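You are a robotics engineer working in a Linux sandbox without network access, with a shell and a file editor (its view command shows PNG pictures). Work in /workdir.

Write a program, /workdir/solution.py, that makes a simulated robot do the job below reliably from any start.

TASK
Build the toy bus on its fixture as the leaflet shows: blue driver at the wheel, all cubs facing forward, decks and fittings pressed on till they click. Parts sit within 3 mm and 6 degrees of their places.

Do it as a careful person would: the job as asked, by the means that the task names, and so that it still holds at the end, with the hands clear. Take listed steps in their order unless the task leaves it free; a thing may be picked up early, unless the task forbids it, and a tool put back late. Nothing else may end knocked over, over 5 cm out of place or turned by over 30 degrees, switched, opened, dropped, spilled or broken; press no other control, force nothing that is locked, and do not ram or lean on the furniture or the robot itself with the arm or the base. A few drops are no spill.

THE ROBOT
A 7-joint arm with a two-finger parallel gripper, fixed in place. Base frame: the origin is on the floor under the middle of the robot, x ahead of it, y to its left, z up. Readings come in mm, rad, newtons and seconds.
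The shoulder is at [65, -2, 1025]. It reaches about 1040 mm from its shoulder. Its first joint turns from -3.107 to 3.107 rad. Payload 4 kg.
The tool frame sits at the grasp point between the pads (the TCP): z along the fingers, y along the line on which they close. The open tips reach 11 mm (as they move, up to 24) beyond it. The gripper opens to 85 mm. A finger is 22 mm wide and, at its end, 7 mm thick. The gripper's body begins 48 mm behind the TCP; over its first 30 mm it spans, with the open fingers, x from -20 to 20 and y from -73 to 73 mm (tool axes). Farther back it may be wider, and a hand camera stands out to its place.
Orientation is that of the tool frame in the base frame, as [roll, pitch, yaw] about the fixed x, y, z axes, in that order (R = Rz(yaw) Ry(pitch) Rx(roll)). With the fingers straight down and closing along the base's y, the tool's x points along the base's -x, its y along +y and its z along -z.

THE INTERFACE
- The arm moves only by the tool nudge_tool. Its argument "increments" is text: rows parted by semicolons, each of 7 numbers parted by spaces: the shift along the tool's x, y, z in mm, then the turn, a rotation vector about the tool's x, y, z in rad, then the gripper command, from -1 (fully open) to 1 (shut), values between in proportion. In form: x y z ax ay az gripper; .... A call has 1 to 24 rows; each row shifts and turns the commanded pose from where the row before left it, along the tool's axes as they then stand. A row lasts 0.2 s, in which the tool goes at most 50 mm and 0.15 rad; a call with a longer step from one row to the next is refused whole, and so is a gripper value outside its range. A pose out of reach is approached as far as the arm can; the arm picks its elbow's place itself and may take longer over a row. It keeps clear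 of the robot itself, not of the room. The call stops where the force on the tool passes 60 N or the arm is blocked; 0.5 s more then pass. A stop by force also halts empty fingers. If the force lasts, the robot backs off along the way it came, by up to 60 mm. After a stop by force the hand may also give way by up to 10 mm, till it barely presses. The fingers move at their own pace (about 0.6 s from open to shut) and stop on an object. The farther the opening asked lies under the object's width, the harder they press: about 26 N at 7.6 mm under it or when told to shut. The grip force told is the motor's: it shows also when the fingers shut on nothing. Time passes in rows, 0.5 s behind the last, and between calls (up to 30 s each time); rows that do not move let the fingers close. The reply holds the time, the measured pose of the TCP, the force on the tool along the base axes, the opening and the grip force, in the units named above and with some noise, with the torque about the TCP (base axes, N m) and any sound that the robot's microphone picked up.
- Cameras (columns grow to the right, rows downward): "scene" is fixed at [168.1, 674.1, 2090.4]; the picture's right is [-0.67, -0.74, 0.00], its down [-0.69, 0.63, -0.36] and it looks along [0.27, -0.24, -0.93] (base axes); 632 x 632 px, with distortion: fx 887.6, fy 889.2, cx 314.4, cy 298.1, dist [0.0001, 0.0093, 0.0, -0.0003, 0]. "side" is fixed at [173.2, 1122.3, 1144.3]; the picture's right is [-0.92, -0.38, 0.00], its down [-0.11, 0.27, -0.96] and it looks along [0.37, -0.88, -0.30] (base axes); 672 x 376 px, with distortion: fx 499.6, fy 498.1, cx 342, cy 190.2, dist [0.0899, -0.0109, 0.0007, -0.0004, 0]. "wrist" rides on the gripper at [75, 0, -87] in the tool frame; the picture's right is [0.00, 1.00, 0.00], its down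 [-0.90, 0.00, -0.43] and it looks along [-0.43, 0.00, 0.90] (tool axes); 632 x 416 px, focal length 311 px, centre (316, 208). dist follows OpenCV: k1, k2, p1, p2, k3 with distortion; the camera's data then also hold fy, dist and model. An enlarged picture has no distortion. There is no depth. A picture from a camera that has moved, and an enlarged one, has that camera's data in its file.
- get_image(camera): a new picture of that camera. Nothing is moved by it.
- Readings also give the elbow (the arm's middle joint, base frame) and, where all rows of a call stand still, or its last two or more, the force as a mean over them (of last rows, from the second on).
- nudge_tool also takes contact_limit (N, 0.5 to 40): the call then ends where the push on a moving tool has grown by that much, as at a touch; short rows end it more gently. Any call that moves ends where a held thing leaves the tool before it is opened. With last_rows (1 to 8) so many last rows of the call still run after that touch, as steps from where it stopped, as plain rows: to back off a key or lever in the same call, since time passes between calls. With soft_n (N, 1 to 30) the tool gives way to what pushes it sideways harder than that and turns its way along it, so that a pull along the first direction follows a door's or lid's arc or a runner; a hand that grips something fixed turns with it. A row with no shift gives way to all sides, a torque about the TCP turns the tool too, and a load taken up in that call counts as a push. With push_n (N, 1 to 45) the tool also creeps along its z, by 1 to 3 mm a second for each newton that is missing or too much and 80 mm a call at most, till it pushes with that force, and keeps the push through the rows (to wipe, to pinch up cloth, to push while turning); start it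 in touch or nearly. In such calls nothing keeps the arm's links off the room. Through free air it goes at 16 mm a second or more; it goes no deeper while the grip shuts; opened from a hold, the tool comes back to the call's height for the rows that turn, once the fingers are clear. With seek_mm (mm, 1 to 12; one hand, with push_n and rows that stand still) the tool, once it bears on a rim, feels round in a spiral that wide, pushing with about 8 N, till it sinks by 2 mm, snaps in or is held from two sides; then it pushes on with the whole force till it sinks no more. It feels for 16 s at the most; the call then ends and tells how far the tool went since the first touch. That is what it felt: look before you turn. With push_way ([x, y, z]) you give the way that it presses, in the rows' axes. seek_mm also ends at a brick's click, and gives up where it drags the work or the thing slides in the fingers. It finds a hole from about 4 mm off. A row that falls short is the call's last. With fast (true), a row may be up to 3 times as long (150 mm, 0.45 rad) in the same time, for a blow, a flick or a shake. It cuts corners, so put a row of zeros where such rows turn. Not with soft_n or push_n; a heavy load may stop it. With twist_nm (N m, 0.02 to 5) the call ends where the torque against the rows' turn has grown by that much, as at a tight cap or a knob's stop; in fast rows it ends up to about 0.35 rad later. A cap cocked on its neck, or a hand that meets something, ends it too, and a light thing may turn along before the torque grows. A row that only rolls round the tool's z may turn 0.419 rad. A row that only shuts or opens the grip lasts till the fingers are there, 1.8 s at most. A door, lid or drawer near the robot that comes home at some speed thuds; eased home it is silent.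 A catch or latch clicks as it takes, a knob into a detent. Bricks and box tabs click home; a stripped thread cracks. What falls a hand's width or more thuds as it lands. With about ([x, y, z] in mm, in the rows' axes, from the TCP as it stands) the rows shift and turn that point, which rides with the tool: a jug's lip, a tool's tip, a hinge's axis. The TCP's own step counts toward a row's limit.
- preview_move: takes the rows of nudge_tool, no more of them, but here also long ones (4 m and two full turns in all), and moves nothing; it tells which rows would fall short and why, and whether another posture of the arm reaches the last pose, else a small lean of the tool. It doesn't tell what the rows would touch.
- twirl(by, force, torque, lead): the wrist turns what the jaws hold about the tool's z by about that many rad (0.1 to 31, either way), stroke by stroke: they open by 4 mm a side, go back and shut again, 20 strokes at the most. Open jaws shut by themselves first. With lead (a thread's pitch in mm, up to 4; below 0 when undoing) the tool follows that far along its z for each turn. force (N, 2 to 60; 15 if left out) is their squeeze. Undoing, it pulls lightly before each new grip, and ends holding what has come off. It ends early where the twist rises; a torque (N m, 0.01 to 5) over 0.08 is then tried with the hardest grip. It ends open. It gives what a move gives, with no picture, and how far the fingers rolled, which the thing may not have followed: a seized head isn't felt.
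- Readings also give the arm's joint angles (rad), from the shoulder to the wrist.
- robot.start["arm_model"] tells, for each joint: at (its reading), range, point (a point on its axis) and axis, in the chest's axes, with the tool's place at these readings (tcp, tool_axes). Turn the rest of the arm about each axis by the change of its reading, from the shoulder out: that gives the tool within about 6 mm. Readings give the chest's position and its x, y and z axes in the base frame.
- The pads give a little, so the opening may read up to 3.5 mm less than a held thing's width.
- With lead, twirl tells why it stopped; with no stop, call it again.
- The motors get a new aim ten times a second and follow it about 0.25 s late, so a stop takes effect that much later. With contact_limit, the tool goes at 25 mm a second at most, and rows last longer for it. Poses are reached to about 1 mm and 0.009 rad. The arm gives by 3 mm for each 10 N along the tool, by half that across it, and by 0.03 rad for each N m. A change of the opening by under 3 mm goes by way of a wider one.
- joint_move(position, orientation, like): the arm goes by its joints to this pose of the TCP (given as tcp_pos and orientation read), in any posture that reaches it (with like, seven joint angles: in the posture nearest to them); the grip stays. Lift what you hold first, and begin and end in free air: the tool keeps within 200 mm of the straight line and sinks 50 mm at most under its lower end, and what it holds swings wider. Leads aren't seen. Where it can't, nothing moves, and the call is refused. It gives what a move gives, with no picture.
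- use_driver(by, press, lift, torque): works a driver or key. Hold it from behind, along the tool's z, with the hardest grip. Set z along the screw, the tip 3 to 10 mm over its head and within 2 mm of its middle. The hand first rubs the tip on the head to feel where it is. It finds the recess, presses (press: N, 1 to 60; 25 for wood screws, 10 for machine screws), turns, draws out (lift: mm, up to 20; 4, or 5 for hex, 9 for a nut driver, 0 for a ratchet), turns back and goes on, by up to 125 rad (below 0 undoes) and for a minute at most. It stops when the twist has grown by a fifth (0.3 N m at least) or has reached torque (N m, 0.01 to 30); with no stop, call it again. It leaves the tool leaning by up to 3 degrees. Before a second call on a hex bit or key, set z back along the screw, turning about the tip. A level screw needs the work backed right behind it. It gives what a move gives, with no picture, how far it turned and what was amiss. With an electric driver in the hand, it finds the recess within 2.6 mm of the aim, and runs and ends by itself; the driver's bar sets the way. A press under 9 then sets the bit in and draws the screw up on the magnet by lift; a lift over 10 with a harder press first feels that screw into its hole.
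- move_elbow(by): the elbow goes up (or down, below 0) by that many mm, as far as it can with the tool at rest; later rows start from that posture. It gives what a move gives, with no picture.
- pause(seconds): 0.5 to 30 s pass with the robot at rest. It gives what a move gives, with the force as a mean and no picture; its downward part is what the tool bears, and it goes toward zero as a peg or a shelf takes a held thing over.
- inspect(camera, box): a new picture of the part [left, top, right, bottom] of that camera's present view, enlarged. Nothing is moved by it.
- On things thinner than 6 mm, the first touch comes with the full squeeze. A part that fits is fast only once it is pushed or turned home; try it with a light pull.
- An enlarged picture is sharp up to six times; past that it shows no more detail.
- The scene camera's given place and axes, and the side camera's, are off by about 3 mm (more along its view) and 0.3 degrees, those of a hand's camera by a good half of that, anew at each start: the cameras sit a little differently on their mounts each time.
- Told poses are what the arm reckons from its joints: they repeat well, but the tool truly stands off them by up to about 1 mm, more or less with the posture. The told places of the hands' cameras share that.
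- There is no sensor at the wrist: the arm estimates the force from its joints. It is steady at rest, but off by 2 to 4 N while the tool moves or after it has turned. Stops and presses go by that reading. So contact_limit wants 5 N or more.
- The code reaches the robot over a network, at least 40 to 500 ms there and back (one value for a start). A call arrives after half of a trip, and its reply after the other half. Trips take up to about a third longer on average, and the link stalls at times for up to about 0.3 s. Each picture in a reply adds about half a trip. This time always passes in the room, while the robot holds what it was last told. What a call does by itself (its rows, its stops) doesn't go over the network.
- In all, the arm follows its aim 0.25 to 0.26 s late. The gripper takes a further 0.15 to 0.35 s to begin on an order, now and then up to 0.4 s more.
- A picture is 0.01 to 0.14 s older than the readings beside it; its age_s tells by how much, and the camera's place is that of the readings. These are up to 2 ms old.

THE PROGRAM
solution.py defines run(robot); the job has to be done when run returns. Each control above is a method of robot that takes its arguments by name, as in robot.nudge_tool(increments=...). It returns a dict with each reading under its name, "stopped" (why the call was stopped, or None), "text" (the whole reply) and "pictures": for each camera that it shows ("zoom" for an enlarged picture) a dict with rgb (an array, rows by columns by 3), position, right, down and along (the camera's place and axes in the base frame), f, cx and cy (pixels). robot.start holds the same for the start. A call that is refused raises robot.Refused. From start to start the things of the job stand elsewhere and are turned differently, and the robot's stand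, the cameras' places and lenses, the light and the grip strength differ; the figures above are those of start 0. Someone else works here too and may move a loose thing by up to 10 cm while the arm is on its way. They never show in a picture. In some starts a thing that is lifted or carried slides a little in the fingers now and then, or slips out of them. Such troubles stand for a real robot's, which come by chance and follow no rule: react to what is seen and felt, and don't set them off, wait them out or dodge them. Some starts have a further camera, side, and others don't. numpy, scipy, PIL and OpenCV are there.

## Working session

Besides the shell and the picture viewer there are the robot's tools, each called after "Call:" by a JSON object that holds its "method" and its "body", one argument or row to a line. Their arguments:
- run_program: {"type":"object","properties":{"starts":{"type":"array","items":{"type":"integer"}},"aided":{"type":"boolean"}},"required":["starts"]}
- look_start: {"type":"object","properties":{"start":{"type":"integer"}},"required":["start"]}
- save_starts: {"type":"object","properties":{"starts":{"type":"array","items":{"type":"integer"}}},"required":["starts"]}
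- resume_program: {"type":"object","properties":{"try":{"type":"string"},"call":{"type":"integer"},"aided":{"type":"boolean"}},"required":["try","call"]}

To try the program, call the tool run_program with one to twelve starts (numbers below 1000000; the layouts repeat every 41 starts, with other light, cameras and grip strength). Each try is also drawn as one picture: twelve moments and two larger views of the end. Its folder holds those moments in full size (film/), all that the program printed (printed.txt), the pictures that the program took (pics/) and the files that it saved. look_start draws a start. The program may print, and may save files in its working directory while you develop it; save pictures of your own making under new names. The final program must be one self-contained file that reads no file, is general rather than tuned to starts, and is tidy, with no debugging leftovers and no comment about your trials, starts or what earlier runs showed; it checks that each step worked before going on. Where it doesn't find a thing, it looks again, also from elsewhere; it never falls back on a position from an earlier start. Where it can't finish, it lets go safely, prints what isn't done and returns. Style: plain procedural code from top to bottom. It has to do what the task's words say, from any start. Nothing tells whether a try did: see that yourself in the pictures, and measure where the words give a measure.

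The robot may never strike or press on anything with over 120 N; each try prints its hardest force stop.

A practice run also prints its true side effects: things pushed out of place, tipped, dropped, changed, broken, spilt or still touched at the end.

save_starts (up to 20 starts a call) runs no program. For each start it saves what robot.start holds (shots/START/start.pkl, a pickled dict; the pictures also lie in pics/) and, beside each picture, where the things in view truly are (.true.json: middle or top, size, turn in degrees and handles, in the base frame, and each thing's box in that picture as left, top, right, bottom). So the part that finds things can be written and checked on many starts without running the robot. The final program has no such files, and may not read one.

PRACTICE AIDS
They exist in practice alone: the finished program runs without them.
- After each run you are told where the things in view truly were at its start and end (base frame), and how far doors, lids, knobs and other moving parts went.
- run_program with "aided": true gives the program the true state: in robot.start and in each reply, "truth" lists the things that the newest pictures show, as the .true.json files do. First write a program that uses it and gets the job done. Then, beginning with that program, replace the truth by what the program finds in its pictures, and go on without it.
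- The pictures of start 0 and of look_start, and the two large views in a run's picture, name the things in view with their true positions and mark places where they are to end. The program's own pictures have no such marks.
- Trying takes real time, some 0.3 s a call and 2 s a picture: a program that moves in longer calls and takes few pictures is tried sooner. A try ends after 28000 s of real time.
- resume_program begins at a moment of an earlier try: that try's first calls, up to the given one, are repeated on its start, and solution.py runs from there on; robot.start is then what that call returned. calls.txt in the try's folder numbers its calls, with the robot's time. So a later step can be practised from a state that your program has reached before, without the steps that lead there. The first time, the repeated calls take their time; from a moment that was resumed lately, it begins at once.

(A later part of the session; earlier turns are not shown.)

```bash
cd /workdir && cat src/35_find.py
```

```text
# ---------------------------------------------------------------- finding things on the table

HUES = {"red": (340, 372, 0.35), "orange": (8, 32, 0.5), "yellow": (32, 62, 0.3), "green": (95, 170, 0.3),
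        "cyan": (170, 208, 0.15), "blue": (200, 245, 0.35), "purple": (255, 305, 0.22)}
SHIRTS = ("blue", "green", "orange")

# What there is to find, in the order of the search: how many, and what gives each away.
STOCK = {"leaflet": (1, "print"), "chassis": (1, "blue"), "lower deck": (1, "red"), "upper deck": (1, "yellow"),
         "wheel set": (2, "dark"), "fixture": (1, "bulk"), "stand": (1, "bulk"), "bonnet": (1, "yellow"),
         "cub": (6, "purple"), "flower": (1, "purple"), "windscreen": (1, "cyan"), "steering wheel": (1, "dark"),
         "pillar": (4, "edges"), "ballast": (1, "edges")}
FURNITURE = ("leaflet", "stand", "fixture")


def pixel_grid(columns, rows):
    return np.stack(np.meshgrid(columns, rows), -1)


def stitch(tiles, whole, zoom=3):
    """One sharp view from enlarged pictures of a fixed camera, each shaded like the whole picture."""
    size = tuple(zoom * n for n in whole["rgb"].shape[1::-1])
    view = dict(whole, f=whole["f"] * zoom, centre=(whole["centre"] + 0.5) * zoom - 0.5, rgb=cv2.resize(whole["rgb"], size))
    for tile in tiles:
        shape = tile["rgb"].shape[1::-1]
        grid = pixel_grid(*[(np.arange(40) + 0.5) * n / 40 - 0.5 for n in shape])
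        there = sample(cv2.blur(whole["rgb"], (3, 3)), (grid - tile["centre"]) * whole["f"] / tile["f"] + whole["centre"])
        gain = median_filter((there + 1.0) / (sample(cv2.blur(tile["rgb"], (9, 9)), grid) + 1.0), (9, 9, 1))
        rgb = np.clip(tile["rgb"] * cv2.resize(cv2.blur(gain, (5, 5)), shape), 0, 255).astype(np.uint8)
        ratio = view["f"] / tile["f"]
        cv2.warpAffine(rgb, np.c_[np.eye(2) * ratio, view["centre"] - ratio * tile["centre"]], size, view["rgb"],
                       cv2.INTER_LINEAR, cv2.BORDER_TRANSPARENT)
    return view


def paint_maps(rgb, table):
    """For each paint, where the picture shows it, judged against the colour of the table."""
    hue, strength, light = cv2.split(cv2.cvtColor((rgb / table).astype(np.float32), cv2.COLOR_RGB2HSV))
    maps = {name: ((hue - low) % 360 < high - low) & (strength > least) & (light > 0.25)
            for name, (low, high, least) in HUES.items()}
    maps.update(black=(light < 0.8) & (strength < 0.4), white=(light > 1.1) & (strength < 0.25),
                grey=strength < 0.25, shirt=np.any([maps[name] for name in SHIRTS], 0),
                cream=(light > 0.9) & (strength > 0.06) & (strength < 0.4) & (hue > 10) & (hue < 70))
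    return maps


def table_colour(view, point):
    if "bare" not in view:
        return np.full(3, np.median(view["rgb"][::8, ::8]))
    return sample(view["bare"]["rgb"], project(view["bare"], point)[None, None])[0, 0]


def from_above(view, middle, radius, scale):
    """The view as if its camera looked straight down, cut to a square round the middle; scale is pixels a mm."""
    eye, size = view["pose"][:3, 3], 2 * int(radius * scale) + 1
    top = dict(pose=pose(eye, turn=np.diag([1.0, -1, -1])), f=scale * (eye[2] - middle[2]), centre=np.zeros(2),
               blockers=view["blockers"], table=table_colour(view, middle))
    top["centre"] = size // 2 - project(top, middle)
    fine = max(1, round(pixels_per_mm(view, middle) / scale))
    grid = pixel_grid(*[(np.arange(size * fine) + 0.5) / fine - 0.5] * 2)
    pixels = project(view, on_level(top, grid, middle[2]))
    top["rgb"] = cv2.resize(sample(view["rgb"], pixels), (size, size), interpolation=cv2.INTER_AREA)
    top["seen"] = inside(view, pixels[::fine, ::fine])
    return top


def paint_samples(shape, T, view, others=()):
    """Pixels spread over the shape, by the paint that should show there."""
    eye, corners = view["pose"][:3, 3], project(view, apply(T, shape["corners"]))
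    pixels = pixel_grid(*np.linspace(corners.min(0), corners.max(0), 20).T).reshape(-1, 2)
    pixels = pixels[inside(view, pixels)]
    points, back = on_level(view, pixels, T[2, 3] - 100), inverse(T)
    depth, solid = first_hits(shape, apply(back, eye), apply(back, points), 0.3)
    keep = solid >= 0
    keep[keep] = ~hidden(eye + (points[keep] - eye) * depth[keep, None], eye, [*others, *view["blockers"]])
    paints = shape["paints"][solid]
    found = {name: pixels[keep & (paints == name)] for name in set(shape["paints"])}
    return {name: there for name, there in found.items() if len(there) >= max(2, 0.07 * keep.sum())}


def paint_share(maps, pixels):
    return maps[tuple(np.round(pixels).astype(int).T[::-1])].mean()


def sweep(shape, turns, view, seed, reach, others=()):
    """The likeliest few poses, each in one of the turns, resting at the seed's height and within reach of it."""
    scale = min(2.4, 40 / shape["radius"])
    top = from_above(view, seed, reach + 1.6 * shape["radius"] + 10 / scale, scale)
    gx, gy, noise = slopes(top)
    maps = {name: cv2.blur(there * top["seen"].astype(np.float32), (3, 3)) for name, there in paint_maps(top["rgb"], top["table"]).items()}
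    for k in range(8):
        x, y, _ = level(22.5 * k).astype(np.float32)
        clean = np.maximum(np.linalg.norm(gx * x + gy * y, axis=2) - 1.5 * np.linalg.norm(gy * x - gx * y, axis=2), 0)
        maps[k] = clean / (clean + noise) * top["seen"]
    n, everywhere = int(reach * scale), np.ones_like(top["seen"])

    def gather(keys, pixels):
        total = np.zeros((2 * n + 1, 2 * n + 1), np.float32)
        for key, (x, y) in zip(keys, np.round(pixels).astype(int)):
            total += maps[key][y - n:y + n + 1, x - n:x + n + 1]
        return total / max(len(pixels), 1)

    best = []
    for turn in turns:
        T = pose(seed - turn @ shape["middle"], turn=turn)
        T[2, 3] = seed[2] - (shape["corners"] @ turn[2]).min() - 0.2
        _, pixels, normals, _ = trace(shape, T, dict(top, seen=everywhere), others, 140)
        keep = inside(top, pixels, n + 1)
        edges = gather(np.round(np.degrees(np.arctan2(*normals[keep].T[::-1])) / 22.5).astype(int) % 8, pixels[keep])
        paints = [gather([name] * len(there), there[inside(top, there, n + 1)])
                  for name, there in paint_samples(shape, T, top, others).items()]
        score = edges * (0.3 + sum(paints) / max(len(paints), 1))
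        y, x = np.unravel_index(score.argmax(), score.shape)
        shrink = 1 - shape["middle"][2] / (view["pose"][2, 3] - seed[2])
        best.append((score.max(), pose(np.array([x - n, n - y, 0]) * shrink / scale) @ T))
    likely = []
    for _, T in sorted(best, key=lambda pair: -pair[0]):
        if len(likely) < 3 and all(np.trace(T[:3, :3].T @ other[:3, :3]) < 2.9 for other in likely):
            likely.append(T)
    return likely


def turned(shape, T, yaw):
    """The pose turned about the shape's own upright line through its middle."""
    return T @ pose(shape["middle"], yaw) @ pose(-shape["middle"])


def turns_of(shape, rest):
    period = max(shape["period"], 1) if abs(rest[2, 2]) > 0.99 else 360
    return [pose(yaw=yaw)[:3, :3] @ rest for yaw in np.arange(0, period, 6 if shape["radius"] > 50 else 15)]


def relief(things, table):
    """A function that tells for points how high the things, or the table, stand there."""
    def cells(points):
        return tuple(np.clip(points[:, :2] / 2 + 400.5, 0, 999).astype(int).T)

    heights = np.full((1000, 1000), table, np.float32)
    points = cloud(thing for thing in things if thing["kind"] != "leaflet")
    np.maximum.at(heights, cells(points), points[:, 2])
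    heights = cv2.morphologyEx(heights, cv2.MORPH_CLOSE, np.ones((3, 3)))
    return lambda points: heights[cells(points)]


def come_to_rest(shape, T, ground, steps=(0.2, 0.15, 0.1, 0.03, 0)):
    """The pose into which the shape would sink and tip on the ground, by steps of at most so many rad."""
    local, weight = np.vstack([shape["skin"][::6], shape["corners"]]), shape["skin"].mean(0)
    for step in steps:
        points, centre = apply(T, local), apply(T, weight)
        tips = pixel_grid(*[np.linspace(-step, step, 9)] * 2).reshape(-1, 2)
        lifts = (ground(points) - points[:, 2] - tips @ (points - centre)[:, :2].T).max(1)
        best = np.argmin(lifts + 0.3 * np.linalg.norm(tips, axis=1))
        T = pose(centre) @ twist([0, 0, lifts[best], *np.degrees([tips[best, 1], -tips[best, 0]]), 0]) @ pose(-centre) @ T
    return T


def righted(shape, T):
    """The most upright of the poses that look the same as T."""
    rolls = np.arange(0, 360, shape["roll"])
    roll = rolls[np.argmax(T[2, 2] * np.cos(np.radians(rolls)) + T[2, 0] * np.sin(np.radians(rolls)))]
    return T @ pose(shape["middle"]) @ twist([0, 0, 0, 0, roll, 0]) @ pose(-shape["middle"])


def resting_turns(shape):
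    """The turns in which the shape may rest: upright, on its sides and on its head."""
    turns = [np.eye(3)]
    for yaw, lean in [(yaw, 85) for yaw in range(0, shape["period"] or 1, 90)] + [(45, 160)]:
        T = pose(turn=Rotation.from_euler("zy", [yaw, lean], degrees=True).as_matrix())
        turn = righted(shape, come_to_rest(shape, T, lambda points: 0, [0.2] * 9 + [0.1, 0.05, 0.02, 0.01]))[:3, :3]
        ups = [apply(pose(yaw=spin), turn[2]) for spin in range(0, 360, shape["period"] or 10)]
        if (np.array(ups) @ np.array(turns)[:, 2].T).max() < 0.8:
            turns.append(turn)
    return turns


def judge(shape, T, view, others=()):
    """The pose pulled onto the picture's edges, and how well edges and paints bear it out (0 to 1)."""
    scale = min(pixels_per_mm(view, T[:3, 3]), 300 / shape["radius"])
    top = from_above(view, apply(T, shape["middle"]), 1.2 * shape["radius"] + 12, scale)
    doubt = max(1.5, shape["radius"] / 25)
    T = search(shape, T, [top], (doubt, doubt, 0, 0, 0, 4 if shape["period"] else 0), others)
    T, agreement = refine(shape, T, [top], (5, 5, 0, 0, 0, 8), others, widths=np.geomspace(0.8, 0.4, 4) * max(1, doubt / 4))
    maps = paint_maps(top["rgb"], top["table"])
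    shares = [paint_share(maps[name], there) for name, there in paint_samples(shape, T, top, others).items()]
    return T, agreement * (0.3 + 0.7 * np.mean(shares or [0]))


def shirt_votes(T, view, others=()):
    """How much of a cub's shirt shows each of the shirt colours."""
    there = paint_samples(SHAPES["cub"], T, view, others).get("shirt", np.zeros((0, 2)))
    maps = paint_maps(sample(view["rgb"], there[None]), table_colour(view, T[:3, 3])) if len(there) else {}
    return {name: maps[name].sum() / (len(there) + 10) if maps else 0.0 for name in SHIRTS}


def table_top(top):
    """The bare table's pixels in a view from above (the largest plain area), and those that it surrounds."""
    gx, gy, noise = slopes(top)
    rough = np.sqrt((gx ** 2 + gy ** 2).sum(2)) > 2 * noise
    plain = top["seen"] & (distance_transform_edt(~rough) > 3)
    _, labels, stats, _ = cv2.connectedComponentsWithStats(plain.astype(np.uint8), connectivity=4)
    plain = labels == 1 + stats[1:, cv2.CC_STAT_AREA].argmax()
    closed = distance_transform_edt(distance_transform_edt(~np.pad(plain, 40)) < 32)[40:-40, 40:-40] > 31
    return plain, binary_fill_holes(closed | plain) & top["seen"]


def spread(image, sigma):
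    """A wide blur, done on a smaller copy."""
    step = max(1.0, sigma / 3)
    small = cv2.resize(image.astype(np.float32), None, fx=1 / step, fy=1 / step, interpolation=cv2.INTER_AREA)
    return cv2.resize(cv2.GaussianBlur(small, (0, 0), sigma / step), image.shape[1::-1])


def blot(mask, view, thing):
    """Clears the pixels of the mask that the thing accounts for."""
    shape, T = SHAPES[thing["kind"]], thing["T"]
    rim = int((5 + shape["radius"] ** 2 / 8000) * pixels_per_mm(view, T[:3, 3]))
    for solid in shape["solids"]:
        outline = cv2.convexHull(np.round(project(view, apply(T, solid))).astype(np.int32))
        cv2.polylines(cv2.fillConvexPoly(mask, outline, 0), [outline], True, 0, rim)


def as_blockers(things):
    return [(SHAPES[thing["kind"]], thing["T"]) for thing in things]


def corners_of(thing):
    return apply(thing["T"], SHAPES[thing["kind"]]["corners"])


def middle_of(thing):
    return apply(thing["T"], SHAPES[thing["kind"]]["middle"])


def skin_of(thing):
    return apply(thing["T"], SHAPES[thing["kind"]]["skin"])


def cloud(things):
    return np.vstack([np.zeros((0, 3))] + [skin_of(thing) for thing in things])


def clashes(thing, things):
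    """Whether the thing would stand partly inside any of the things."""
    points = skin_of(thing)[::3]
    for shape, T in as_blockers(things):
        local = apply(inverse(T), points)
        local = local[np.linalg.norm(local - shape["middle"], axis=1) < shape["radius"]]
        if sum(((local @ planes[:, :3].T + planes[:, 3]).max(1) < -0.7).sum() for planes in shape["planes"]) > 0.02 * len(points):
            return True
    return False


def best_near(kind, view, seed, things, rest=np.eye(3), ground=None):
    """The best fitting thing of this kind near the seed that rests in this way; with a ground, also on other things."""
    shape = SHAPES[kind]
    turns = turns_of(shape, rest)
    near = as_blockers(thing for thing in things if np.linalg.norm(thing["T"][:3, 3] - seed) < 200)
    if kind == "leaflet":
        turns = [turn for turn in turns if turn[:, 0] @ unit(seed * [1, 1, 0]) > 0.5]
        for reach in (200, 120):
            seed = np.r_[apply(sweep(shape, turns, view, seed, reach)[0], shape["middle"])[:2], seed[2]]
    guesses = sweep(shape, turns, view, seed, min(0.8 * shape["radius"] + 6, 80), near if kind == "stand" else ())
    judged = sorted((judge(shape, T, view, near) for T in guesses), key=lambda pair: -pair[1])
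    if shape["period"] == 360 and kind != "leaflet":
        judged.append(judge(shape, turned(shape, judged[0][0], 180), view, near))
    found = [thing for T, score in judged if not clashes(thing := dict(kind=kind, T=T, score=score), things)]
    for T in guesses if ground else ():
        middle = apply(T, shape["middle"])
        rise = apply(come_to_rest(shape, T, ground), shape["middle"])[2] - middle[2]
        if abs(rise) > 2:
            T = pose(on_level(view, project(view, middle), middle[2] + rise) - middle) @ T
            T, score = judge(shape, come_to_rest(shape, T, ground), view, near)
            found.append(dict(kind=kind, T=T, score=score))
    return max(found, key=lambda thing: thing["score"], default=dict(score=0))


def changes(view, before):
    """The view with a map of what has changed (0 to 1) since the earlier one in the place of its picture."""
    now, then = (np.log(cv2.GaussianBlur(one["rgb"].astype(np.float32), (0, 0), 1) + 25) for one in (view, before))
    change = np.linalg.norm(now - then - np.median(now - then, (0, 1)), axis=2)
    least = max(0.12, 4 * np.median(change))
    return dict(view, rgb=np.clip(change / least - 1, 0, 1).astype(np.float32))


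def lacking(things):
    counts = {kind: count - sum(thing["kind"] == kind for thing in things) for kind, (count, _) in STOCK.items()}
    return {kind: count for kind, count in counts.items() if count > 0}


def find_fallen(kind, view, ray, things, changed):
    """The best fitting thing of this kind, in any posture, at about the place that the ray from the camera meets."""
    shape, ground = SHAPES[kind], relief(things, ray[-1, 2])
    met = ray[np.argmax(ground(ray) > ray[:, 2] - 0.5)]
    seed = np.r_[on_level(view, project(view, met), met[2] + shape["middle"][2])[:2], met[2]]
    best = dict(score=0)
    for rest in resting_turns(shape):
        thing = best_near(kind, view, seed, things, rest, ground if changed else None)
        if thing["score"] and changed:
            share = sample(changed["rgb"], project(changed, skin_of(thing))[None]).mean()
            thing["score"] *= 0.6 + 0.6 * share if lies_on_table(thing, ray[-1, 2]) else 1.2 * share
        best = max(best, thing, key=lambda thing: thing["score"])
        if best["score"] > 0.7:
            break
    return best


def lies_on_table(thing, table):
    return corners_of(thing)[:, 2].min() < table + 4.5


def find_things(view, middle, radius, things, fallen=False, mistaken=()):
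    """Adds to the things those of the stock that are lacking and show in the view, near this middle of the table.

    Gives the view from above, and in it the pixels of the table on which nothing unknown stands.
    """
    top = from_above(view, middle, radius, 0.8)
    plain, table = table_top(top)
    bare = spread(top["rgb"] * plain[..., None], 50) + 0.01 * np.median(top["rgb"][plain], 0)
    view["bare"] = dict(top, rgb=(bare / (spread(plain, 50)[..., None] + 0.01)).astype(np.float32))
    signs = paint_maps(top["rgb"], view["bare"]["rgb"])
    gx, gy, noise = slopes(top)
    edges = np.sqrt((gx ** 2 + gy ** 2).sum(2)) > 4 * noise
    signs.update(edges=edges, bulk=~plain, dark=signs["black"] & edges,
                 print=edges * spread(signs["white"], 8) * (top["seen"] & ~table & (distance_transform_edt(~table) < 200)))
    changed, free = view.get("changes"), table.astype(np.float32)
    fresh = free * from_above(changed, middle, radius, 0.8)["rgb"] if changed else 0 * free
    for thing in things:
        blot(free, top, thing)

    def accept(thing):
        things.append(thing)
        blot(free, top, thing)
        blot(fresh, top, thing)

    def worth(thing):
        return thing["score"] - 0.1 * sum(one["kind"] == thing["kind"] and clashes(thing, [one]) for one in mistaken)

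    def seeds(kind, count):
        """The pixels at which the kind's sign shows best on the free table, then those that have changed most."""
        size = SHAPES[kind]["radius"]
        for sign, mask in ((signs[STOCK[kind][1]], 1 if kind == "leaflet" else free), (fresh, 1)):
            untried = np.ones_like(free)
            for _ in range(count + (2 + 2 * fallen if size > 40 else 10)):
                for thing in doubtful:
                    cv2.circle(untried, np.int32(project(top, middle_of(thing))), int(size), 0, -1)
                density = (spread(sign * mask, 0.35 * size) - spread(sign * mask, 1.2 * size)) * untried
                y, x = np.unravel_index(density.argmax(), density.shape)
                if density[y, x] < 0.01 or kind not in lacking(things):
                    break
                cv2.circle(untried, (int(x), int(y)), int(0.55 * size), 0, -1)
                yield x, y

    for kind, count in lacking(things).items():
        shape, doubtful = SHAPES[kind], []
        for x, y in seeds(kind, count):
            if fallen and kind not in FURNITURE:
                ray = np.array([on_level(top, (x, y), middle[2] + rise) for rise in range(150, -1, -2)])
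                thing = find_fallen(kind, view, ray, things, changed)
            else:
                seed = on_level(top, (x, y), middle[2] + shape["middle"][2])
                thing = best_near(kind, view, np.r_[seed[:2], middle[2] + 3 * (kind == "wheel set")], things)
            if thing["score"] > 0.3 and worth(thing) > 0.6:
                accept(thing)
            elif thing["score"] > 0.3:
                doubtful.append(thing)
        for thing in sorted(doubtful, key=worth, reverse=True):
            if kind in lacking(things) and worth(thing) > 0.25 and not clashes(thing, [one for one in things if one["kind"] == kind or not fallen]):
                accept(thing)
    return top, table & ((distance_transform_edt(~plain) < 5) | (distance_transform_edt(~table | (free > 0)) < 14))
```

```bash
cd /workdir && cat src/40_arm.py src/45_look.py
```

```text
# ---------------------------------------------------------------- the arm

CAMERA = pose((75, 0, -87), turn=np.array([[0, 1, 0], [-0.9023, 0, -0.431], [-0.431, 0, 0.9023]]).T)
REACH = (262, 712)
ASIDE = -55
RANDOM = np.random.default_rng(0)
STATE = {}


class Setback(Exception):
    """A step didn't go as planned."""


def aim(place, heading, lean=(0, 0, 0)):
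    """The tool pointing down with its x (the camera's side) along the heading, leant by a rotation vector."""
    turn = Rotation.from_rotvec(lean, degrees=True) * Rotation.from_euler("xz", [180, heading], degrees=True)
    return pose(place, turn=turn.as_matrix())


def raised(T, rise):
    return pose((0, 0, rise)) @ T


def bearing(v):
    return np.degrees(np.arctan2(v[1], v[0]))


def wrist_of(T):
    """The wrist's place as seen from the shoulder."""
    return T[:3, 3] - STATE["hand length"] * T[:3, 2] - STATE["shoulder"]


def polar(T):
    """A tool pose as the wrist's distance and bearing, the TCP's height, the roll, and the lean aside and inward."""
    wrist = wrist_of(T)
    axis = np.cross([0, 0, -1], T[:3, 2])
    lean = unit(axis) * np.degrees(np.arctan2(np.linalg.norm(axis), -T[2, 2]))
    heading = yaw_of(Rotation.from_rotvec(-lean, degrees=True).as_matrix() @ T[:3, :3])
    return np.array([np.hypot(*wrist[:2]), bearing(wrist), T[2, 3], wrap(heading - bearing(wrist)),
                     *apply(pose(yaw=-bearing(wrist)), lean)[:2]])


def from_polar(p):
    distance, azimuth, height, roll, *lean = p
    T = aim((0, 0, 0), azimuth + roll, apply(pose(yaw=azimuth), [*lean, 0]))
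    T[:3, 3] = STATE["shoulder"] + level(azimuth) * distance + STATE["hand length"] * T[:3, 2]
    T[2, 3] = height
    return T


def in_reach(T):
    """Whether the arm gets to this pose with its elbow up and its wrist's joints well within their ranges."""
    wrist, (upper, fore) = wrist_of(T), STATE["arm lengths"]
    distance, azimuth = np.linalg.norm(wrist), bearing(wrist)
    if not REACH[0] < distance < REACH[1] or abs(azimuth) > 120:
        return False
    dip = np.arccos(wrist[2] / distance) + np.arccos((fore ** 2 + distance ** 2 - upper ** 2) / (2 * fore * distance))
    joints = Rotation.from_euler("ZY", [np.radians(azimuth), dip]).as_matrix().T @ T[:3, :3]
    bend, roll = np.degrees(np.arccos(np.clip(joints[2, 2], -1, 1))), polar(T)[3]
    last = roll + wrap(bearing(joints[2]) - roll)
    return 10 < bend < 110 and abs(bearing(joints[:, 2])) < 110 and max(abs(roll), abs(last)) < 160


def way_through(goals, stride):
    """Poses from the first goal through the others, on arcs round the robot and at most a row apart."""
    way = [goals[0]]
    for goal in goals[1:]:
        start, end = polar(way[-1]), polar(goal)
        rough = [from_polar(p) for p in np.linspace(start, end, 5)]
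        steps = np.array([untwist(inverse(a) @ b) for a, b in zip(rough, rough[1:])])
        rows = 4 * np.max(np.linalg.norm(steps.reshape(4, 2, 3), axis=2) / [stride, 7.5])
        way += [from_polar(p) for p in np.linspace(start, end, int(np.ceil(rows - 0.01)) + 1)[1:]]
    return way


def note(reply):
    STATE["tool"] = pose(reply["tcp_pos"], turn=Rotation.from_euler("xyz", reply["orientation"]).as_matrix())
    STATE["width"], STATE["joints"] = reply["gripper_width"], reply["joint angles"]
    STATE["clicks"] += len(re.findall("snap|click", str(reply.get("heard"))))
    STATE["popped"] |= "pop" in str(reply.get("heard"))
    if STATE["held"]:
        STATE["held"]["T"] = STATE["tool"] @ STATE["hold"]
    return reply


def send(steps, **options):
    """Runs rows of six numbers (mm and degrees in the tool's axes) with the present grip order."""
    for first in range(0, len(steps), 24):
        rows, aimed = [], STATE["aimed"]
        for step in steps[first:first + 24]:
            rows.append(" ".join("%.5f" % v for v in [*step[:3], *np.radians(step[3:]), STATE["grip"]]))
            aimed = aimed @ twist(step)
        reply = note(STATE["robot"].nudge_tool(increments="; ".join(rows), **options))
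        # The arm doesn't tell its commanded pose: it is reckoned here and drawn toward the readings.
        off = untwist(inverse(aimed) @ STATE["tool"])
        astray = reply["stopped"] or np.abs(off).max() > 2.5
        STATE["aimed"] = aimed @ twist(off * (1.0 if astray else 0.25))
        if reply["stopped"]:
            break
    return reply


def move(*goals, stride=42.0, **options):
    way = way_through([STATE["aimed"], *goals], stride)
    return send([untwist(inverse(a) @ b) for a, b in zip(way, way[1:])] + [np.zeros(6)], **options)


def go(*goals):
    """Moves through free air, and checks that the tool got there."""
    for way in (goals, goals[-1:]):
        stopped = move(*way)["stopped"]
        if stopped:
            raise Setback("the arm was %s" % stopped)
        if np.abs(untwist(inverse(goals[-1]) @ STATE["tool"])).max() < 4:
            return
    raise Setback("the arm didn't get to its goal")


def set_grip(width):
    STATE["grip"] = float(np.clip(1 - width / 42.5, -1, 1))
    return send([np.zeros(6)])


# ---------------------------------------------------------------- the room that the hand needs

def tip_reach(width):
    """How far the fingertips stand beyond the TCP at this opening."""
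    return np.sqrt(57.15 ** 2 - (width / 2 - 6) ** 2) - 32.9


def hand_boxes(width):
    """Ranges of x, |y| and z that hold pads, their backs, knuckles, links, palm, wrist, plug and camera."""
    w, tip = width / 2, tip_reach(width)
    return np.array([[-11, 11, w, w + 7.5, tip - 38, tip], [-8, 8, w + 7.5, w + 14, tip - 38, tip - 6.5],
                     [-14, 14, w + 3, w + 32, tip - 58, tip - 36], [-20, 20, w + 3, 73, -95, tip - 50],
                     [-20, 20, 0, 73, -95, -48], [-42, 42, 0, 42, -330, -85], [-57, -35, 0, 17, -112, -72],
                     [35, 97, 0, 14, -112, -75]])


def distance_to(boxes, points):
    """The least distance between boxes and points, 30 at the most."""
    low, high = boxes[:, None, 0::2], boxes[:, None, 1::2]
    points = points[((points > low.min(0) - 30) & (points < high.max(0) + 30)).all(1)]
    return np.sqrt((np.maximum(low - points, points - high).clip(0) ** 2).sum(2).min(initial=900))


def clearance(tool, width, points):
    local = apply(inverse(tool), points)
    local[:, 1] = np.abs(local[:, 1])
    return distance_to(hand_boxes(width), local)


def hand_bottom(tool, width):
    boxes = hand_boxes(width)
    boxes[:, 2] = -boxes[:, 3]
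    return tool[2, 3] + (boxes.reshape(-1, 3, 2) * tool[2, :3, None]).min(2).sum(1).min()


def bottom_of(kind, T):
    return apply(T, SHAPES[kind]["corners"])[:, 2].min()


def others(*these):
    return [thing for thing in STATE["things"] if not any(thing is this for this in these)]


def passing_room(tool, points):
    """The clearance of the hand together with what it holds."""
    room = clearance(tool, STATE["width"], points)
    if STATE["held"]:
        corners = SHAPES[STATE["held"]["kind"]]["corners"]
        bounds = np.c_[corners.min(0), corners.max(0)].reshape(1, 6)
        room = min(room, distance_to(bounds, apply(inverse(tool @ STATE["hold"]), points)))
    return room


def cruising(T, rise, radius):
    """The two poses by which the tool leaves T for a height over the table: straight up, then drawn in."""
    bottom = hand_bottom(T, STATE["width"])
    if STATE["held"]:
        bottom = min(bottom, bottom_of(STATE["held"]["kind"], T @ STATE["hold"]))
    lift, wrist, reach = max(STATE["table"] + rise - bottom, 0), wrist_of(T), REACH[1] - 2
    headroom = np.sqrt(max(reach ** 2 - wrist[:2] @ wrist[:2], 0)) - wrist[2]
    high = polar(raised(T, lift))
    high[0] = min(high[0], radius, np.sqrt(reach ** 2 - (wrist[2] + lift) ** 2))
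    return [raised(T, np.clip(headroom, 0, lift)), from_polar(high)]


def travel(goal):
    """Goes to the goal by the lowest way that keeps clear of all things, with the elbow up."""
    if abs(STATE["joints"][2]) > 0.35:
        note(STATE["robot"].move_elbow(by=150))
    points = cloud(others(STATE["held"]))
    points = points[points[:, 2] > STATE["table"] + 40][::3]
    best = None
    for radius, rise in itertools.product((800, 540, 440), (65, 95, 125, 160, 200)):
        vias = cruising(STATE["aimed"], rise, radius) + cruising(goal, rise, radius)[::-1]
        room = min(passing_room(T, points) for T in way_through(vias, 25))
        if not best or room > best[0]:
            best = room, vias
        if room > 11:
            break
    go(*best[1], goal)


# ---------------------------------------------------------------- looking

def make_view(picture, mount=np.eye(4)):
    axes = np.stack([picture["right"], picture["down"], picture["along"]], 1)
    told = pose(picture["position"], turn=Rotation.from_matrix(axes).as_matrix())
    return dict(rgb=picture["rgb"], told=told, pose=told @ mount, f=picture["f"],
                centre=np.array([picture["cx"], picture["cy"]]) - 0.5, blockers=[])


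def enlarged(camera, left_top_right_bottom, mount=np.eye(4)):
    reply = STATE["robot"].inspect(camera=camera, box=[int(round(v)) for v in left_top_right_bottom])
    return make_view(reply["pictures"]["zoom"], mount)


def pads_shape(width):
    a, tip = np.linspace(0, np.pi / 2, 5), tip_reach(width)
    half = [(10.9, tip - 37.6), *zip(5.6 + 5.3 * np.cos(a), tip - 5.3 + 5.3 * np.sin(a))]
    return build([("grey", np.array([[u * x, side * (width / 2 + y), z] for x, z in half for u in (-1, 1)
                                     for y in (0.05, 6.65)])) for side in (-1, 1)])


def hand_view(points, margin=8.0):
    """An enlarged picture of these points from the hand camera, which knows what the fingers hide."""
    whole = dict(STATE["wrist view"], pose=STATE["tool"] @ CAMERA @ STATE["mount"])
    size, pixels = np.array(whole["rgb"].shape[1::-1], float), project(whole, points)
    low, high = np.clip(pixels.min(0), 0, size), np.clip(pixels.max(0), 0, size)
    span = size * np.clip(((high - low + 2 * margin * pixels_per_mm(whole, points.mean(0))) / size).max(), 1 / 6, 1)
    corner = np.clip((low + high - span) / 2, 0, size - span)
    view = enlarged("wrist", [*corner, *(corner + span)], STATE["mount"])
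    view["tool"] = view["told"] @ inverse(CAMERA)
    planes = [np.c_[np.vstack([-np.eye(3), np.eye(3)]) * [1, side, 1], np.r_[ranges[0::2], -ranges[1::2]] - 0.5]
              for ranges in hand_boxes(STATE["width"])[:5] for side in (-1, 1)]
    view["blockers"] = [(dict(planes=planes), view["tool"])]
    return view


def around(thing, reach=60):
    """The other things that come within this reach of the thing."""
    return [other for other in others(thing) if np.linalg.norm(middle_of(other) - middle_of(thing))
            < reach + SHAPES[other["kind"]]["radius"] + SHAPES[thing["kind"]]["radius"]]


def viewpoints(thing, distance):
    """Free tool poses that show the thing from about this distance, each with its share of the thing in sight."""
    middle, points = middle_of(thing), cloud(others(STATE["held"]))[::3]
    azimuth, blockers = bearing(middle - STATE["shoulder"]), as_blockers(around(thing, 150))
    targets = skin_of(thing)[::len(SHAPES[thing["kind"]]["skin"]) // 60]
    found = []
    for roll in range(-135, 136, 45):
        for lean, further in itertools.product((0, -15, -28, -40, 15), (0, 40, 80)):
            T = aim(middle, azimuth + roll, level(azimuth + 90) * lean) @ pose((0, 0, -distance - further))
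            if in_reach(T) and hand_bottom(T, 85) > STATE["table"] + 60 and clearance(T, 85, points) > 14:
                found.append((T, 1 - hidden(targets, apply(T, CAMERA[:3, 3]), blockers).mean()))
                break
    if not found:
        raise Setback("there is no place from which to see the " + thing["kind"])
    return found


def two_views(thing, margin):
    """Pictures of the thing from two sides that lie well apart."""
    middle = middle_of(thing)

    def worth(pair):
        (a, seen_a), (b, seen_b) = pair
        sight_a, sight_b = (unit(apply(T, CAMERA[:3, 3]) - middle) for T in (a, b))
        detour = abs(polar(a)[3] - polar(STATE["tool"])[3]) + abs(polar(a)[3] - polar(b)[3])
        return np.linalg.norm(sight_a - sight_b) + 0.7 * min(seen_a, seen_b) - detour / 2000

    views = []
    for T, _ in max(itertools.product(viewpoints(thing, 75 + 0.3 * SHAPES[thing["kind"]]["radius"]), repeat=2), key=worth):
        travel(T)
        views.append(hand_view(corners_of(thing), margin))
    return views


def glance(azimuth):
    """The scene camera's picture, with the arm parked to one side."""
    travel(from_polar([400, azimuth, STATE["shoulder"][2] + 10, 0, 0, 0]))
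    return make_view(STATE["robot"].get_image(camera="scene")["pictures"]["scene"], STATE["scene mount"])


def survey(azimuth):
    """A sharp view of the whole table, which knows what has changed since a pick that went wrong began."""
    whole = glance(azimuth)
    size = np.array(whole["rgb"].shape[1::-1])
    corners = [np.array(tile) * (size - 2) / 3 for tile in itertools.product(range(3), repeat=2)]
    view = stitch([enlarged("scene", [*corner, *(corner + (size + 4) / 3)]) for corner in corners], whole)
    if azimuth == ASIDE and STATE["earlier view"]:
        view["changes"] = changes(whole, STATE["earlier view"])
    return view


def calibrate(fixture):
    """Finds how the hand camera truly sits, the table's height and the fixture's pose; the rest follows the fixture."""
    shape, first_guess = SHAPES["fixture"], fixture["T"]
    set_grip(50)
    views = []
    for T, _ in viewpoints(fixture, 140)[::2]:
        travel(T)
        views.append(hand_view(corners_of(fixture), 16))
    pads = pads_shape(STATE["width"])
    close = dict(hand_view(apply(STATE["tool"], pads["corners"]), 6), blockers=[])
    seeming = search(pads, close["tool"], [close], (5, 5, 7, 0, 0, 0))
    seeming, _ = refine(pads, seeming, [close], (3, 3, 3, 0, 0, 0))
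    mount = inverse(close["told"]) @ close["tool"] @ inverse(seeming) @ close["told"]
    for view in views:
        view["pose"] = view["told"] @ mount
    guesses = [search(shape, first_guess @ pose(yaw=yaw), views, (20, 20, 8, 0, 0, 2)) for yaw in (0, 180)]
    guesses = [search(shape, T, views, (4, 4, 4, 0, 0, 1)) for T in guesses]
    T, _ = max((refine(shape, T, views, (3, 3, 3, 0, 0, 2), widths=(1, 0.8, 0.6)) for T in guesses), key=lambda fit: fit[1])
    doubt = np.array([3, 3, 3, 0.3, 0.3, 0.3, 5, 5, 5, 0.001, 0.001, 2])
    for width in (1, 0.8, 0.6, 0.45, 0.35, 0.25, 0.2, 0.2):
        frame = pivot(shape, T, np.eye(3))
        normal, target, agreements = np.diag(1 / doubt ** 2), np.zeros(12), []
        for model, place, view in [(shape, T, view) for view in views] + [(pads, close["tool"], close)]:
            view["pose"] = view["told"] @ mount
            points, pixels, normals, _ = trace(model, place, view, count=700)
            scale = pixels_per_mm(view, place[:3, 3])
            offset, weight = match(view, pixels, normals, max(width * scale, 1.0))
            J = np.c_[-sensitivity(view, points, normals, view["pose"]),
                      sensitivity(view, points, normals, frame) * (model is shape)] / scale
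            normal += J.T @ (J * weight[:, None])
            target += J.T @ (weight * offset / scale)
            agreements.append(weight.mean())
        step = np.linalg.solve(normal, target)
        mount, T = mount @ twist(step[:6]), frame @ twist(step[6:]) @ inverse(frame) @ T
    if min(np.mean(agreements), agreements[-1]) < 0.35:
        raise Setback("the hand camera doesn't make out the fixture and the fingers")
    shift, scene = pose(T[:3, 3] - first_guess[:3, 3]), STATE["scene view"]["pose"]
    for thing in STATE["things"]:
        thing["T"] = shift @ thing["T"]
    fixture.update(T=T, measured=True)
    STATE.update({"mount": mount, "table": T[2, 3], "scene mount": inverse(scene) @ shift @ scene})
```

```bash
cd /workdir && cat src/50_grip.py
```

```text
# ---------------------------------------------------------------- choosing grips

# The leaflet's steps: the part, its shirt, the part that it goes on, and its place there.
STEPS = [("chassis", None, "fixture", (0, 0, 16)),
         ("ballast", None, "chassis", (0, 0, 8)),
         *[("wheel set", None, "chassis", (x, 0, -5)) for x in (-52, 52)],
         ("lower deck", None, "chassis", (0, 0, 8)),
         ("steering wheel", None, "lower deck", (41, 0, 30)),
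         *[("cub", shirt, "lower deck", (x, 0, 18)) for shirt, x in (("green", -52), ("green", -17), ("blue", 18))],
         ("bonnet", None, "lower deck", (68.5, 0, 30)),
         ("flower", None, "bonnet", (1.4, 0, 15.2)),
         *[("pillar", None, "lower deck", (x, y, 30)) for x in (-76, 44) for y in (-19, 19)],
         ("upper deck", None, "lower deck", (-16, 0, 72)),
         ("windscreen", None, "upper deck", (47.3, 0, 7.8)),
         *[("cub", "orange", "upper deck", (x, 0, 4)) for x in (-39, -6, 27)]]

# Ways to grip: the pinched point, how far the tips go past it, the width there, and the tool's headings.
ALONG, ACROSS, ANY = (0, 180), (90, 270), range(0, 360, 30)
GRIPS = {
    "chassis": [((x, 0, 4.5), 3, 52, ALONG) for x in (0, -12, 12)],
    "ballast": [((0, 0, 9.5), 4, 23.8, ALONG), ((0, 0, 9.5), 4, 39.8, ACROSS)],
    "wheel set": [((0, 0, 20), 10, 75.8, ALONG)],
    "lower deck": [((x, 0, 20), 10, 52, ALONG) for x in (0, -12, 12)],
    "steering wheel": [((0, 0, 14.4), 4.5, 19, ANY)],
    "cub": [((0, 0, 28.7), 11, 25.2, ALONG)],
    "bonnet": [((-3, 0, 10), 4.5, 47.9, ALONG), ((0, 0, 10), 4.5, 28, ACROSS)],
    "flower": [((0, 0, 12), 4, 17.7, range(0, 360, 36))],
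    "pillar": [((0, 0, 34), 8, 11.6, ANY), ((0, 0, 38), 5, 11.6, ANY)],
    "upper deck": [((x, 0, 10), 7, 52, ALONG) for x in (0, -12, 12)],
    "windscreen": [((0, 0, 24), 9, 33.2, ALONG)],
}
# The points at which a part may be pinched only to move it.
PINCHES = {kind: [point for point, *_ in ways[:1]] for kind, ways in GRIPS.items()}
PINCHES.update({kind: [(x, 0, z) for x in (0, -25, 25, -50, 50)]
                for kind, z in (("chassis", 4.5), ("lower deck", 18), ("upper deck", 9))})
PINCHES.update({"ballast": [(0, 0, 6.6)], "wheel set": [(0, y, 20) for y in (0, -33, 33)],
                "steering wheel": [(0, 0, 14.4), (0, 0, 7), (0, 0, 1)], "flower": [(0, 0, 12), (0, 0, 4)],
                "cub": [(0, 0, 28.7), (0, 0, 19), (0, 0, 9)], "pillar": [(0, 0, 34), (0, 0, 22), (0, 0, 6)],
                "windscreen": [(0, 0, z) for z in (24, 18, 12, 5)]})
ROUND = ("steering wheel", "cub", "flower", "pillar")
DECKS = ("chassis", "lower deck", "upper deck")
CLICKING = ("lower deck", "steering wheel", "bonnet", "flower", "pillar", "upper deck")
HOVER = 32


def grips_of(thing, tilts):
    """Tool poses in an upright thing's frame, tilted about the closing line and kept off its foot."""
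    for rank, (point, depth, width, headings) in enumerate(GRIPS[thing["kind"]]):
        for heading, tilt in itertools.product(headings, tilts):
            G = aim(point, heading, level(heading + 90) * tilt) @ pose((0, 0, depth - tip_reach(width)))
            back = max(1.2 - hand_bottom(G, width), 0) / -G[2, 2]
            if back < depth + 11 * abs(np.sin(np.radians(tilt))):
                yield dict(pose=G @ pose((0, 0, -back)), width=width, cost=0.6 * rank + abs(tilt) / 12 + back / 3)


def pinch(thing, tips):
    """The grip with the fingertips at this pose, or None if the pads wouldn't close well on the thing there."""
    shape, tips = SHAPES[thing["kind"]], inverse(thing["T"]) @ tips
    local = apply(inverse(tips), shape["skin"])
    local = local[(np.abs(local[:, 0]) < 11) & (np.abs(local[:, 2] + 19) < 19)]
    if len(local) < 10:
        return None
    a, b = (local[np.abs(local[:, 1] - y) < 0.7].mean(0) for y in (local[:, 1].min(), local[:, 1].max()))
    width, margin = np.ptp(local[:, 1]), min(11 - max(abs(a[0]), abs(b[0])), -max(a[2], b[2]))
    skew, lever = np.linalg.norm((a - b)[::2]), np.linalg.norm(apply(tips, (a + b) / 2) - shape["middle"])
    if width > 78 or margin < 1.4 or skew > 6:
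        return None
    return dict(pose=tips @ pose((0, (a[1] + b[1]) / 2, -tip_reach(width))), width=width,
                cost=0.8 * max(5 - margin, 0) + skew / 3 + lever / 25)


def off_the_table(thing, tips):
    """The fingertips' pose shifted clear of the table: as the thing lies, and also as it would stand."""
    back = pose((0, 0, -tip_reach(30)))
    lacks = STATE["table"] + 1.2 - hand_bottom(tips @ back, 30)
    tips = raised(tips, max(lacks, 0))
    yield tips
    if lacks > -3:
        yield raised(tips, 6)
    lacks = 0.8 - hand_bottom(inverse(thing["T"]) @ tips @ back, 30)
    if 0 < lacks < 20:
        yield pose(lacks * thing["T"][:3, 2]) @ tips


def closing_lines(thing):
    """The directions along which the fingers may close on the thing as it lies."""
    own, is_round = thing["T"][:3, :3].T, thing["kind"] in ROUND
    if is_round and abs(own[2, 2]) < 0.9:
        own = [own[2], unit(np.cross(UP, own[2]))]
    own = [line for line in own if abs(line[2]) < 0.6]
    lines = own + [unit(line * [1, 1, 0]) for line in own if abs(line[2]) > 0.08]
    lines += [level(bearing(own[0]) + yaw) for yaw in (30, 60, 120, 150) if is_round]
    return lines + [-line for line in lines]


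def spare_grips(thing):
    """Tool poses in the thing's frame that serve to move it, however it lies."""
    for y, tilt in itertools.product(closing_lines(thing), range(-56, 57, 8)):
        z = Rotation.from_rotvec(y * tilt, degrees=True).apply(unit(y * y[2] - UP))
        for point, depth in itertools.product(PINCHES[thing["kind"]], (3, 8) if z[2] < -0.5 else ()):
            for tips in off_the_table(thing, pose(apply(thing["T"], point) + depth * z, turn=np.c_[np.cross(y, z), y, z])):
                grip = pinch(thing, tips)
                if grip and hand_bottom(thing["T"] @ grip["pose"], grip["width"]) > STATE["table"] + 0.6:
                    yield dict(grip, cost=grip["cost"] + (tilt / 30) ** 2)


def grips_for_rest(thing, grips, rest):
    """Those of the grips with which the thing can be set down in this pose; unless it may topple, it may fall a little."""
    size, found = np.ptp(SHAPES[thing["kind"]]["corners"], axis=0), []
    for grip in grips:
        tool = rest @ grip["pose"]
        fall = max(0.8 - hand_bottom(tool, grip["width"]), 0)
        if tool[2, 2] < -0.53 and abs(tool[2, 1]) < 0.27 and fall < (12 if lean_of(rest) > 20 or size[2] < size[0] else 1.5):
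            found.append(dict(grip, fall=fall, cost=grip["cost"] + ((180 - lean_of(tool)) / 30) ** 2 + fall / 2))
    return sorted(found, key=lambda grip: grip["cost"])


def rests_of(thing):
    """Poses on the level z = 0 in which to set the thing down: upright, else as it lies, else on another side."""
    shape = SHAPES[thing["kind"]]
    turns = [thing["T"][:3, :3]] + [rest @ pose(yaw=yaw)[:3, :3] for rest in resting_turns(shape)
                                    for yaw in (ANY if thing["kind"] in ROUND else (0, 180))]
    yield np.eye(4)
    for turn in turns:
        rest = come_to_rest(shape, pose(-turn @ shape["middle"], turn=turn), lambda points: 0, (0.1, 0.1, 0.03, 0))
        if 60 < lean_of(rest) < 120:
            yield rest


def near_points(things, place):
    points = cloud(things)
    return points[np.linalg.norm(points[:, :2] - place[:2], axis=1) < 130 + 1.9 * (points[:, 2] - STATE["table"])]


def open_grips(thing, grips, obstacles):
    """The grips to which the hand gets, best first, each with the opening that leaves most room."""
    points, found = near_points(obstacles + [thing], middle_of(thing)), []
    for grip in grips:
        tool = thing["T"] @ grip["pose"]
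        if in_reach(tool) and in_reach(raised(tool, 55)):
            room, opening = max((clearance(tool, w, points), w) for w in np.minimum(grip["width"] + np.array([12, 7]), 85))
            if room > 2:
                found.append(dict(grip, opening=opening, room=room, cost=grip["cost"] - min(room, 4.5)))
    return sorted(found, key=lambda grip: grip["cost"])


def alike(kind, T):
    """The poses in which the part looks as it does at T."""
    return [T @ pose(yaw=yaw) for yaw in range(0, 360, SHAPES[kind]["period"] or 30)]


def best_plan(thing, grips, goals, obstacles, least=1.0):
    """The best of the grips with the one of the goals at which it can set the thing down, or None."""
    plans = []
    for grip, goal in itertools.product(grips, goals):
        tool = goal @ grip["pose"]
        if in_reach(tool) and in_reach(raised(tool, HOVER + 8)):
            roll, first_roll = polar(tool)[3], polar(thing["T"] @ grip["pose"])[3]
            plans.append(dict(grip, goal=goal, cost=grip["cost"] + (abs(roll) + abs(first_roll)) / 300))
    points, best = near_points(obstacles if plans else [], goals[0][:3, 3]), None
    for plan in sorted(plans, key=lambda plan: plan["cost"]):
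        if best and best["cost"] <= plan["cost"]:
            break
        room = min(clearance(plan["goal"] @ plan["pose"], plan["width"] + slack, points) for slack in (0, 6))
        plan["cost"] += max(4 - room, 0)
        if room > least and (not best or plan["cost"] < best["cost"]):
            best = plan
    return best


def fixed_things():
    return [thing for thing in STATE["things"] if thing["kind"] in FURNITURE or thing.get("built")]


def loose_things():
    return others(*fixed_things())


def the(kind):
    return next(thing for thing in STATE["things"] if thing["kind"] == kind)


def whole_bus():
    """The parts as they will stand in the end."""
    poses, parts = {"fixture": the("fixture")["T"]}, []
    for kind, _, support, place in STEPS:
        poses[kind] = poses[support] @ pose(place)
        parts.append(dict(kind=kind, T=poses[kind]))
    return parts


def fitting_plan(thing, goal, obstacles):
    """A plan to take the thing straight to its place on the bus, or None."""
    grips = open_grips(thing, grips_of(thing, range(-36, 37, 12)), obstacles)
    return best_plan(thing, grips, alike(thing["kind"], goal), obstacles)


def stands(thing):
    return lean_of(thing["T"]) < 4 and lies_on_table(thing, STATE["table"])


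def next_grips(thing):
    """The grips with which the thing would be taken from the table: to its place, or to stand it up."""
    if stands(thing):
        return list(grips_of(thing, range(-24, 25, 12)))
    return grips_for_rest(thing, spare_grips(thing), np.eye(4))[:20]


def stays_in_reach(thing, grips, obstacles):
    """Whether the hand would still get to the thing with the whole bus standing."""
    return any(grip["room"] > 3.5 for grip in open_grips(thing, grips, obstacles + whole_bus()))


def table_room(thing, poses):
    """How much bare table there would be round the thing in each of these poses."""
    top, bare = STATE["table view"], STATE["bare table"].astype(np.uint8)
    for other in others(thing):
        blot(bare, top, other)
    room = np.pad(distance_transform_edt(bare)[1:-1, 1:-1], 1).astype(np.float32) / 0.8
    footprints = np.array([apply(T, SHAPES[thing["kind"]]["skin"][::25]) for T in poses])
    footprints[..., 2] = STATE["table"]
    return sample(room, project(top, footprints)).min(1)


def parking_plan(thing, grips):
    """A plan to set the thing on a free and handy spot of the table with one of the grips, or None."""
    spots = [np.r_[(STATE["shoulder"] + level(azimuth) * distance)[:2], STATE["table"]]
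             for azimuth in range(-60, 91, 4) for distance in range(350, 640, 25)]
    for rest in rests_of(thing):
        usable = grips_for_rest(thing, grips, rest)[:12]
        later = next_grips(dict(thing, T=pose(spots[0]) @ rest)) if usable else []
        if not later:
            continue
        goals = [pose(spot, yaw) @ rest for spot in spots for yaw in ANY]
        room = table_room(thing, goals)
        cost = [np.linalg.norm(goal[:3, 3] - thing["T"][:3, 3]) for goal in goals] + 12 * np.maximum(40 - room, 0)
        for k in [k for k in np.argsort(cost) if room[k] > 8][:450]:
            plan = best_plan(thing, usable, [goals[k]], others(thing), 5)
            if plan and stays_in_reach(dict(thing, T=goals[k]), later, others(thing)):
                return dict(plan, goal=raised(plan["goal"], plan["fall"]))
    return None


def moving_plan(thing, obstacles):
    """A plan to pick the thing up in any way and park it, or None."""
    return parking_plan(thing, open_grips(thing, spare_grips(thing), obstacles))


def raking_length(thing, way, grips, obstacles):
    """How far the thing has to slide this way, over free ground, till one of the grips is open; None if it can't."""
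    ground, own = relief(obstacles, STATE["table"]), skin_of(thing)
    for length in range(30, 250, 10):
        goal = pose(way * length) @ thing["T"]
        if (ground(own + way * (length + 8)) > own[:, 2] + 3).any():
            break
        if length % 20 == 0 and table_room(thing, [goal])[0] > 3 and open_grips(dict(thing, T=goal), grips, obstacles):
            return length
    return None


def raking_plan(thing, obstacles):
    """A plan to put the fingertips behind the thing and draw it to where it can be gripped, or None."""
    middle, points, own = middle_of(thing), cloud(obstacles)[::2], skin_of(thing)
    grips, floor = sorted(spare_grips(thing), key=lambda grip: grip["cost"]), max(own[:, 2].min(), STATE["table"])
    grips, deck, inward = grips[:20] + grips[20::12], thing["kind"] in DECKS, bearing(STATE["shoulder"] - middle)
    opening, rolls, asides = (60, (180, 0), (0,)) if deck else (12, (180, 0, 90, 270), (0, 20, -20, 40, -40))
    for turn in sorted(range(0, 360, 15), key=lambda turn: abs(wrap(yaw_of(thing["T"]) + turn - inward))
                       + 1.5 * deck * abs(wrap(turn - 90, 180))):
        heading = yaw_of(thing["T"]) + turn
        way = level(heading)
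        length = raking_length(thing, way, grips, obstacles)
        for roll, aside, tilt in itertools.product(rolls if length else (), asides, (12, 0, 24, -15, 36, -30, 44, 52, 60)):
            tool = aim(middle, heading + roll, level(heading + 90) * tilt + way * aside) @ pose((0, 0, -tip_reach(opening)))
            tool = raised(tool, floor + 2 - hand_bottom(tool, opening))
            if tool[2, 3] > floor + 32 or not in_reach(pose(-way * 20) @ tool):
                continue
            tools = (pose(-way * back) @ tool for back in range(10, 150, 3))
            tool = next((T for T in tools if clearance(T, opening, own) > 4), tool)
            path = [raised(tool, 55)] + [pose(way * step) @ tool for step in range(0, length + 10, 10)]
            if all(in_reach(T) and clearance(T, opening, points) > 2 for T in path):
                return dict(tool=tool, opening=opening, way=way, length=length + 5)
    return None


def in_the_way(thing, plan):
    """The loose things that the hand would touch in following the plan."""
    return [other for other in loose_things() if plan and other is not thing and
            (clearance(thing["T"] @ plan["pose"], plan["opening"], skin_of(other)) < 2.5
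             or clearance(plan["goal"] @ plan["pose"], plan["width"] + 6, skin_of(other)) < 1.5)]
```

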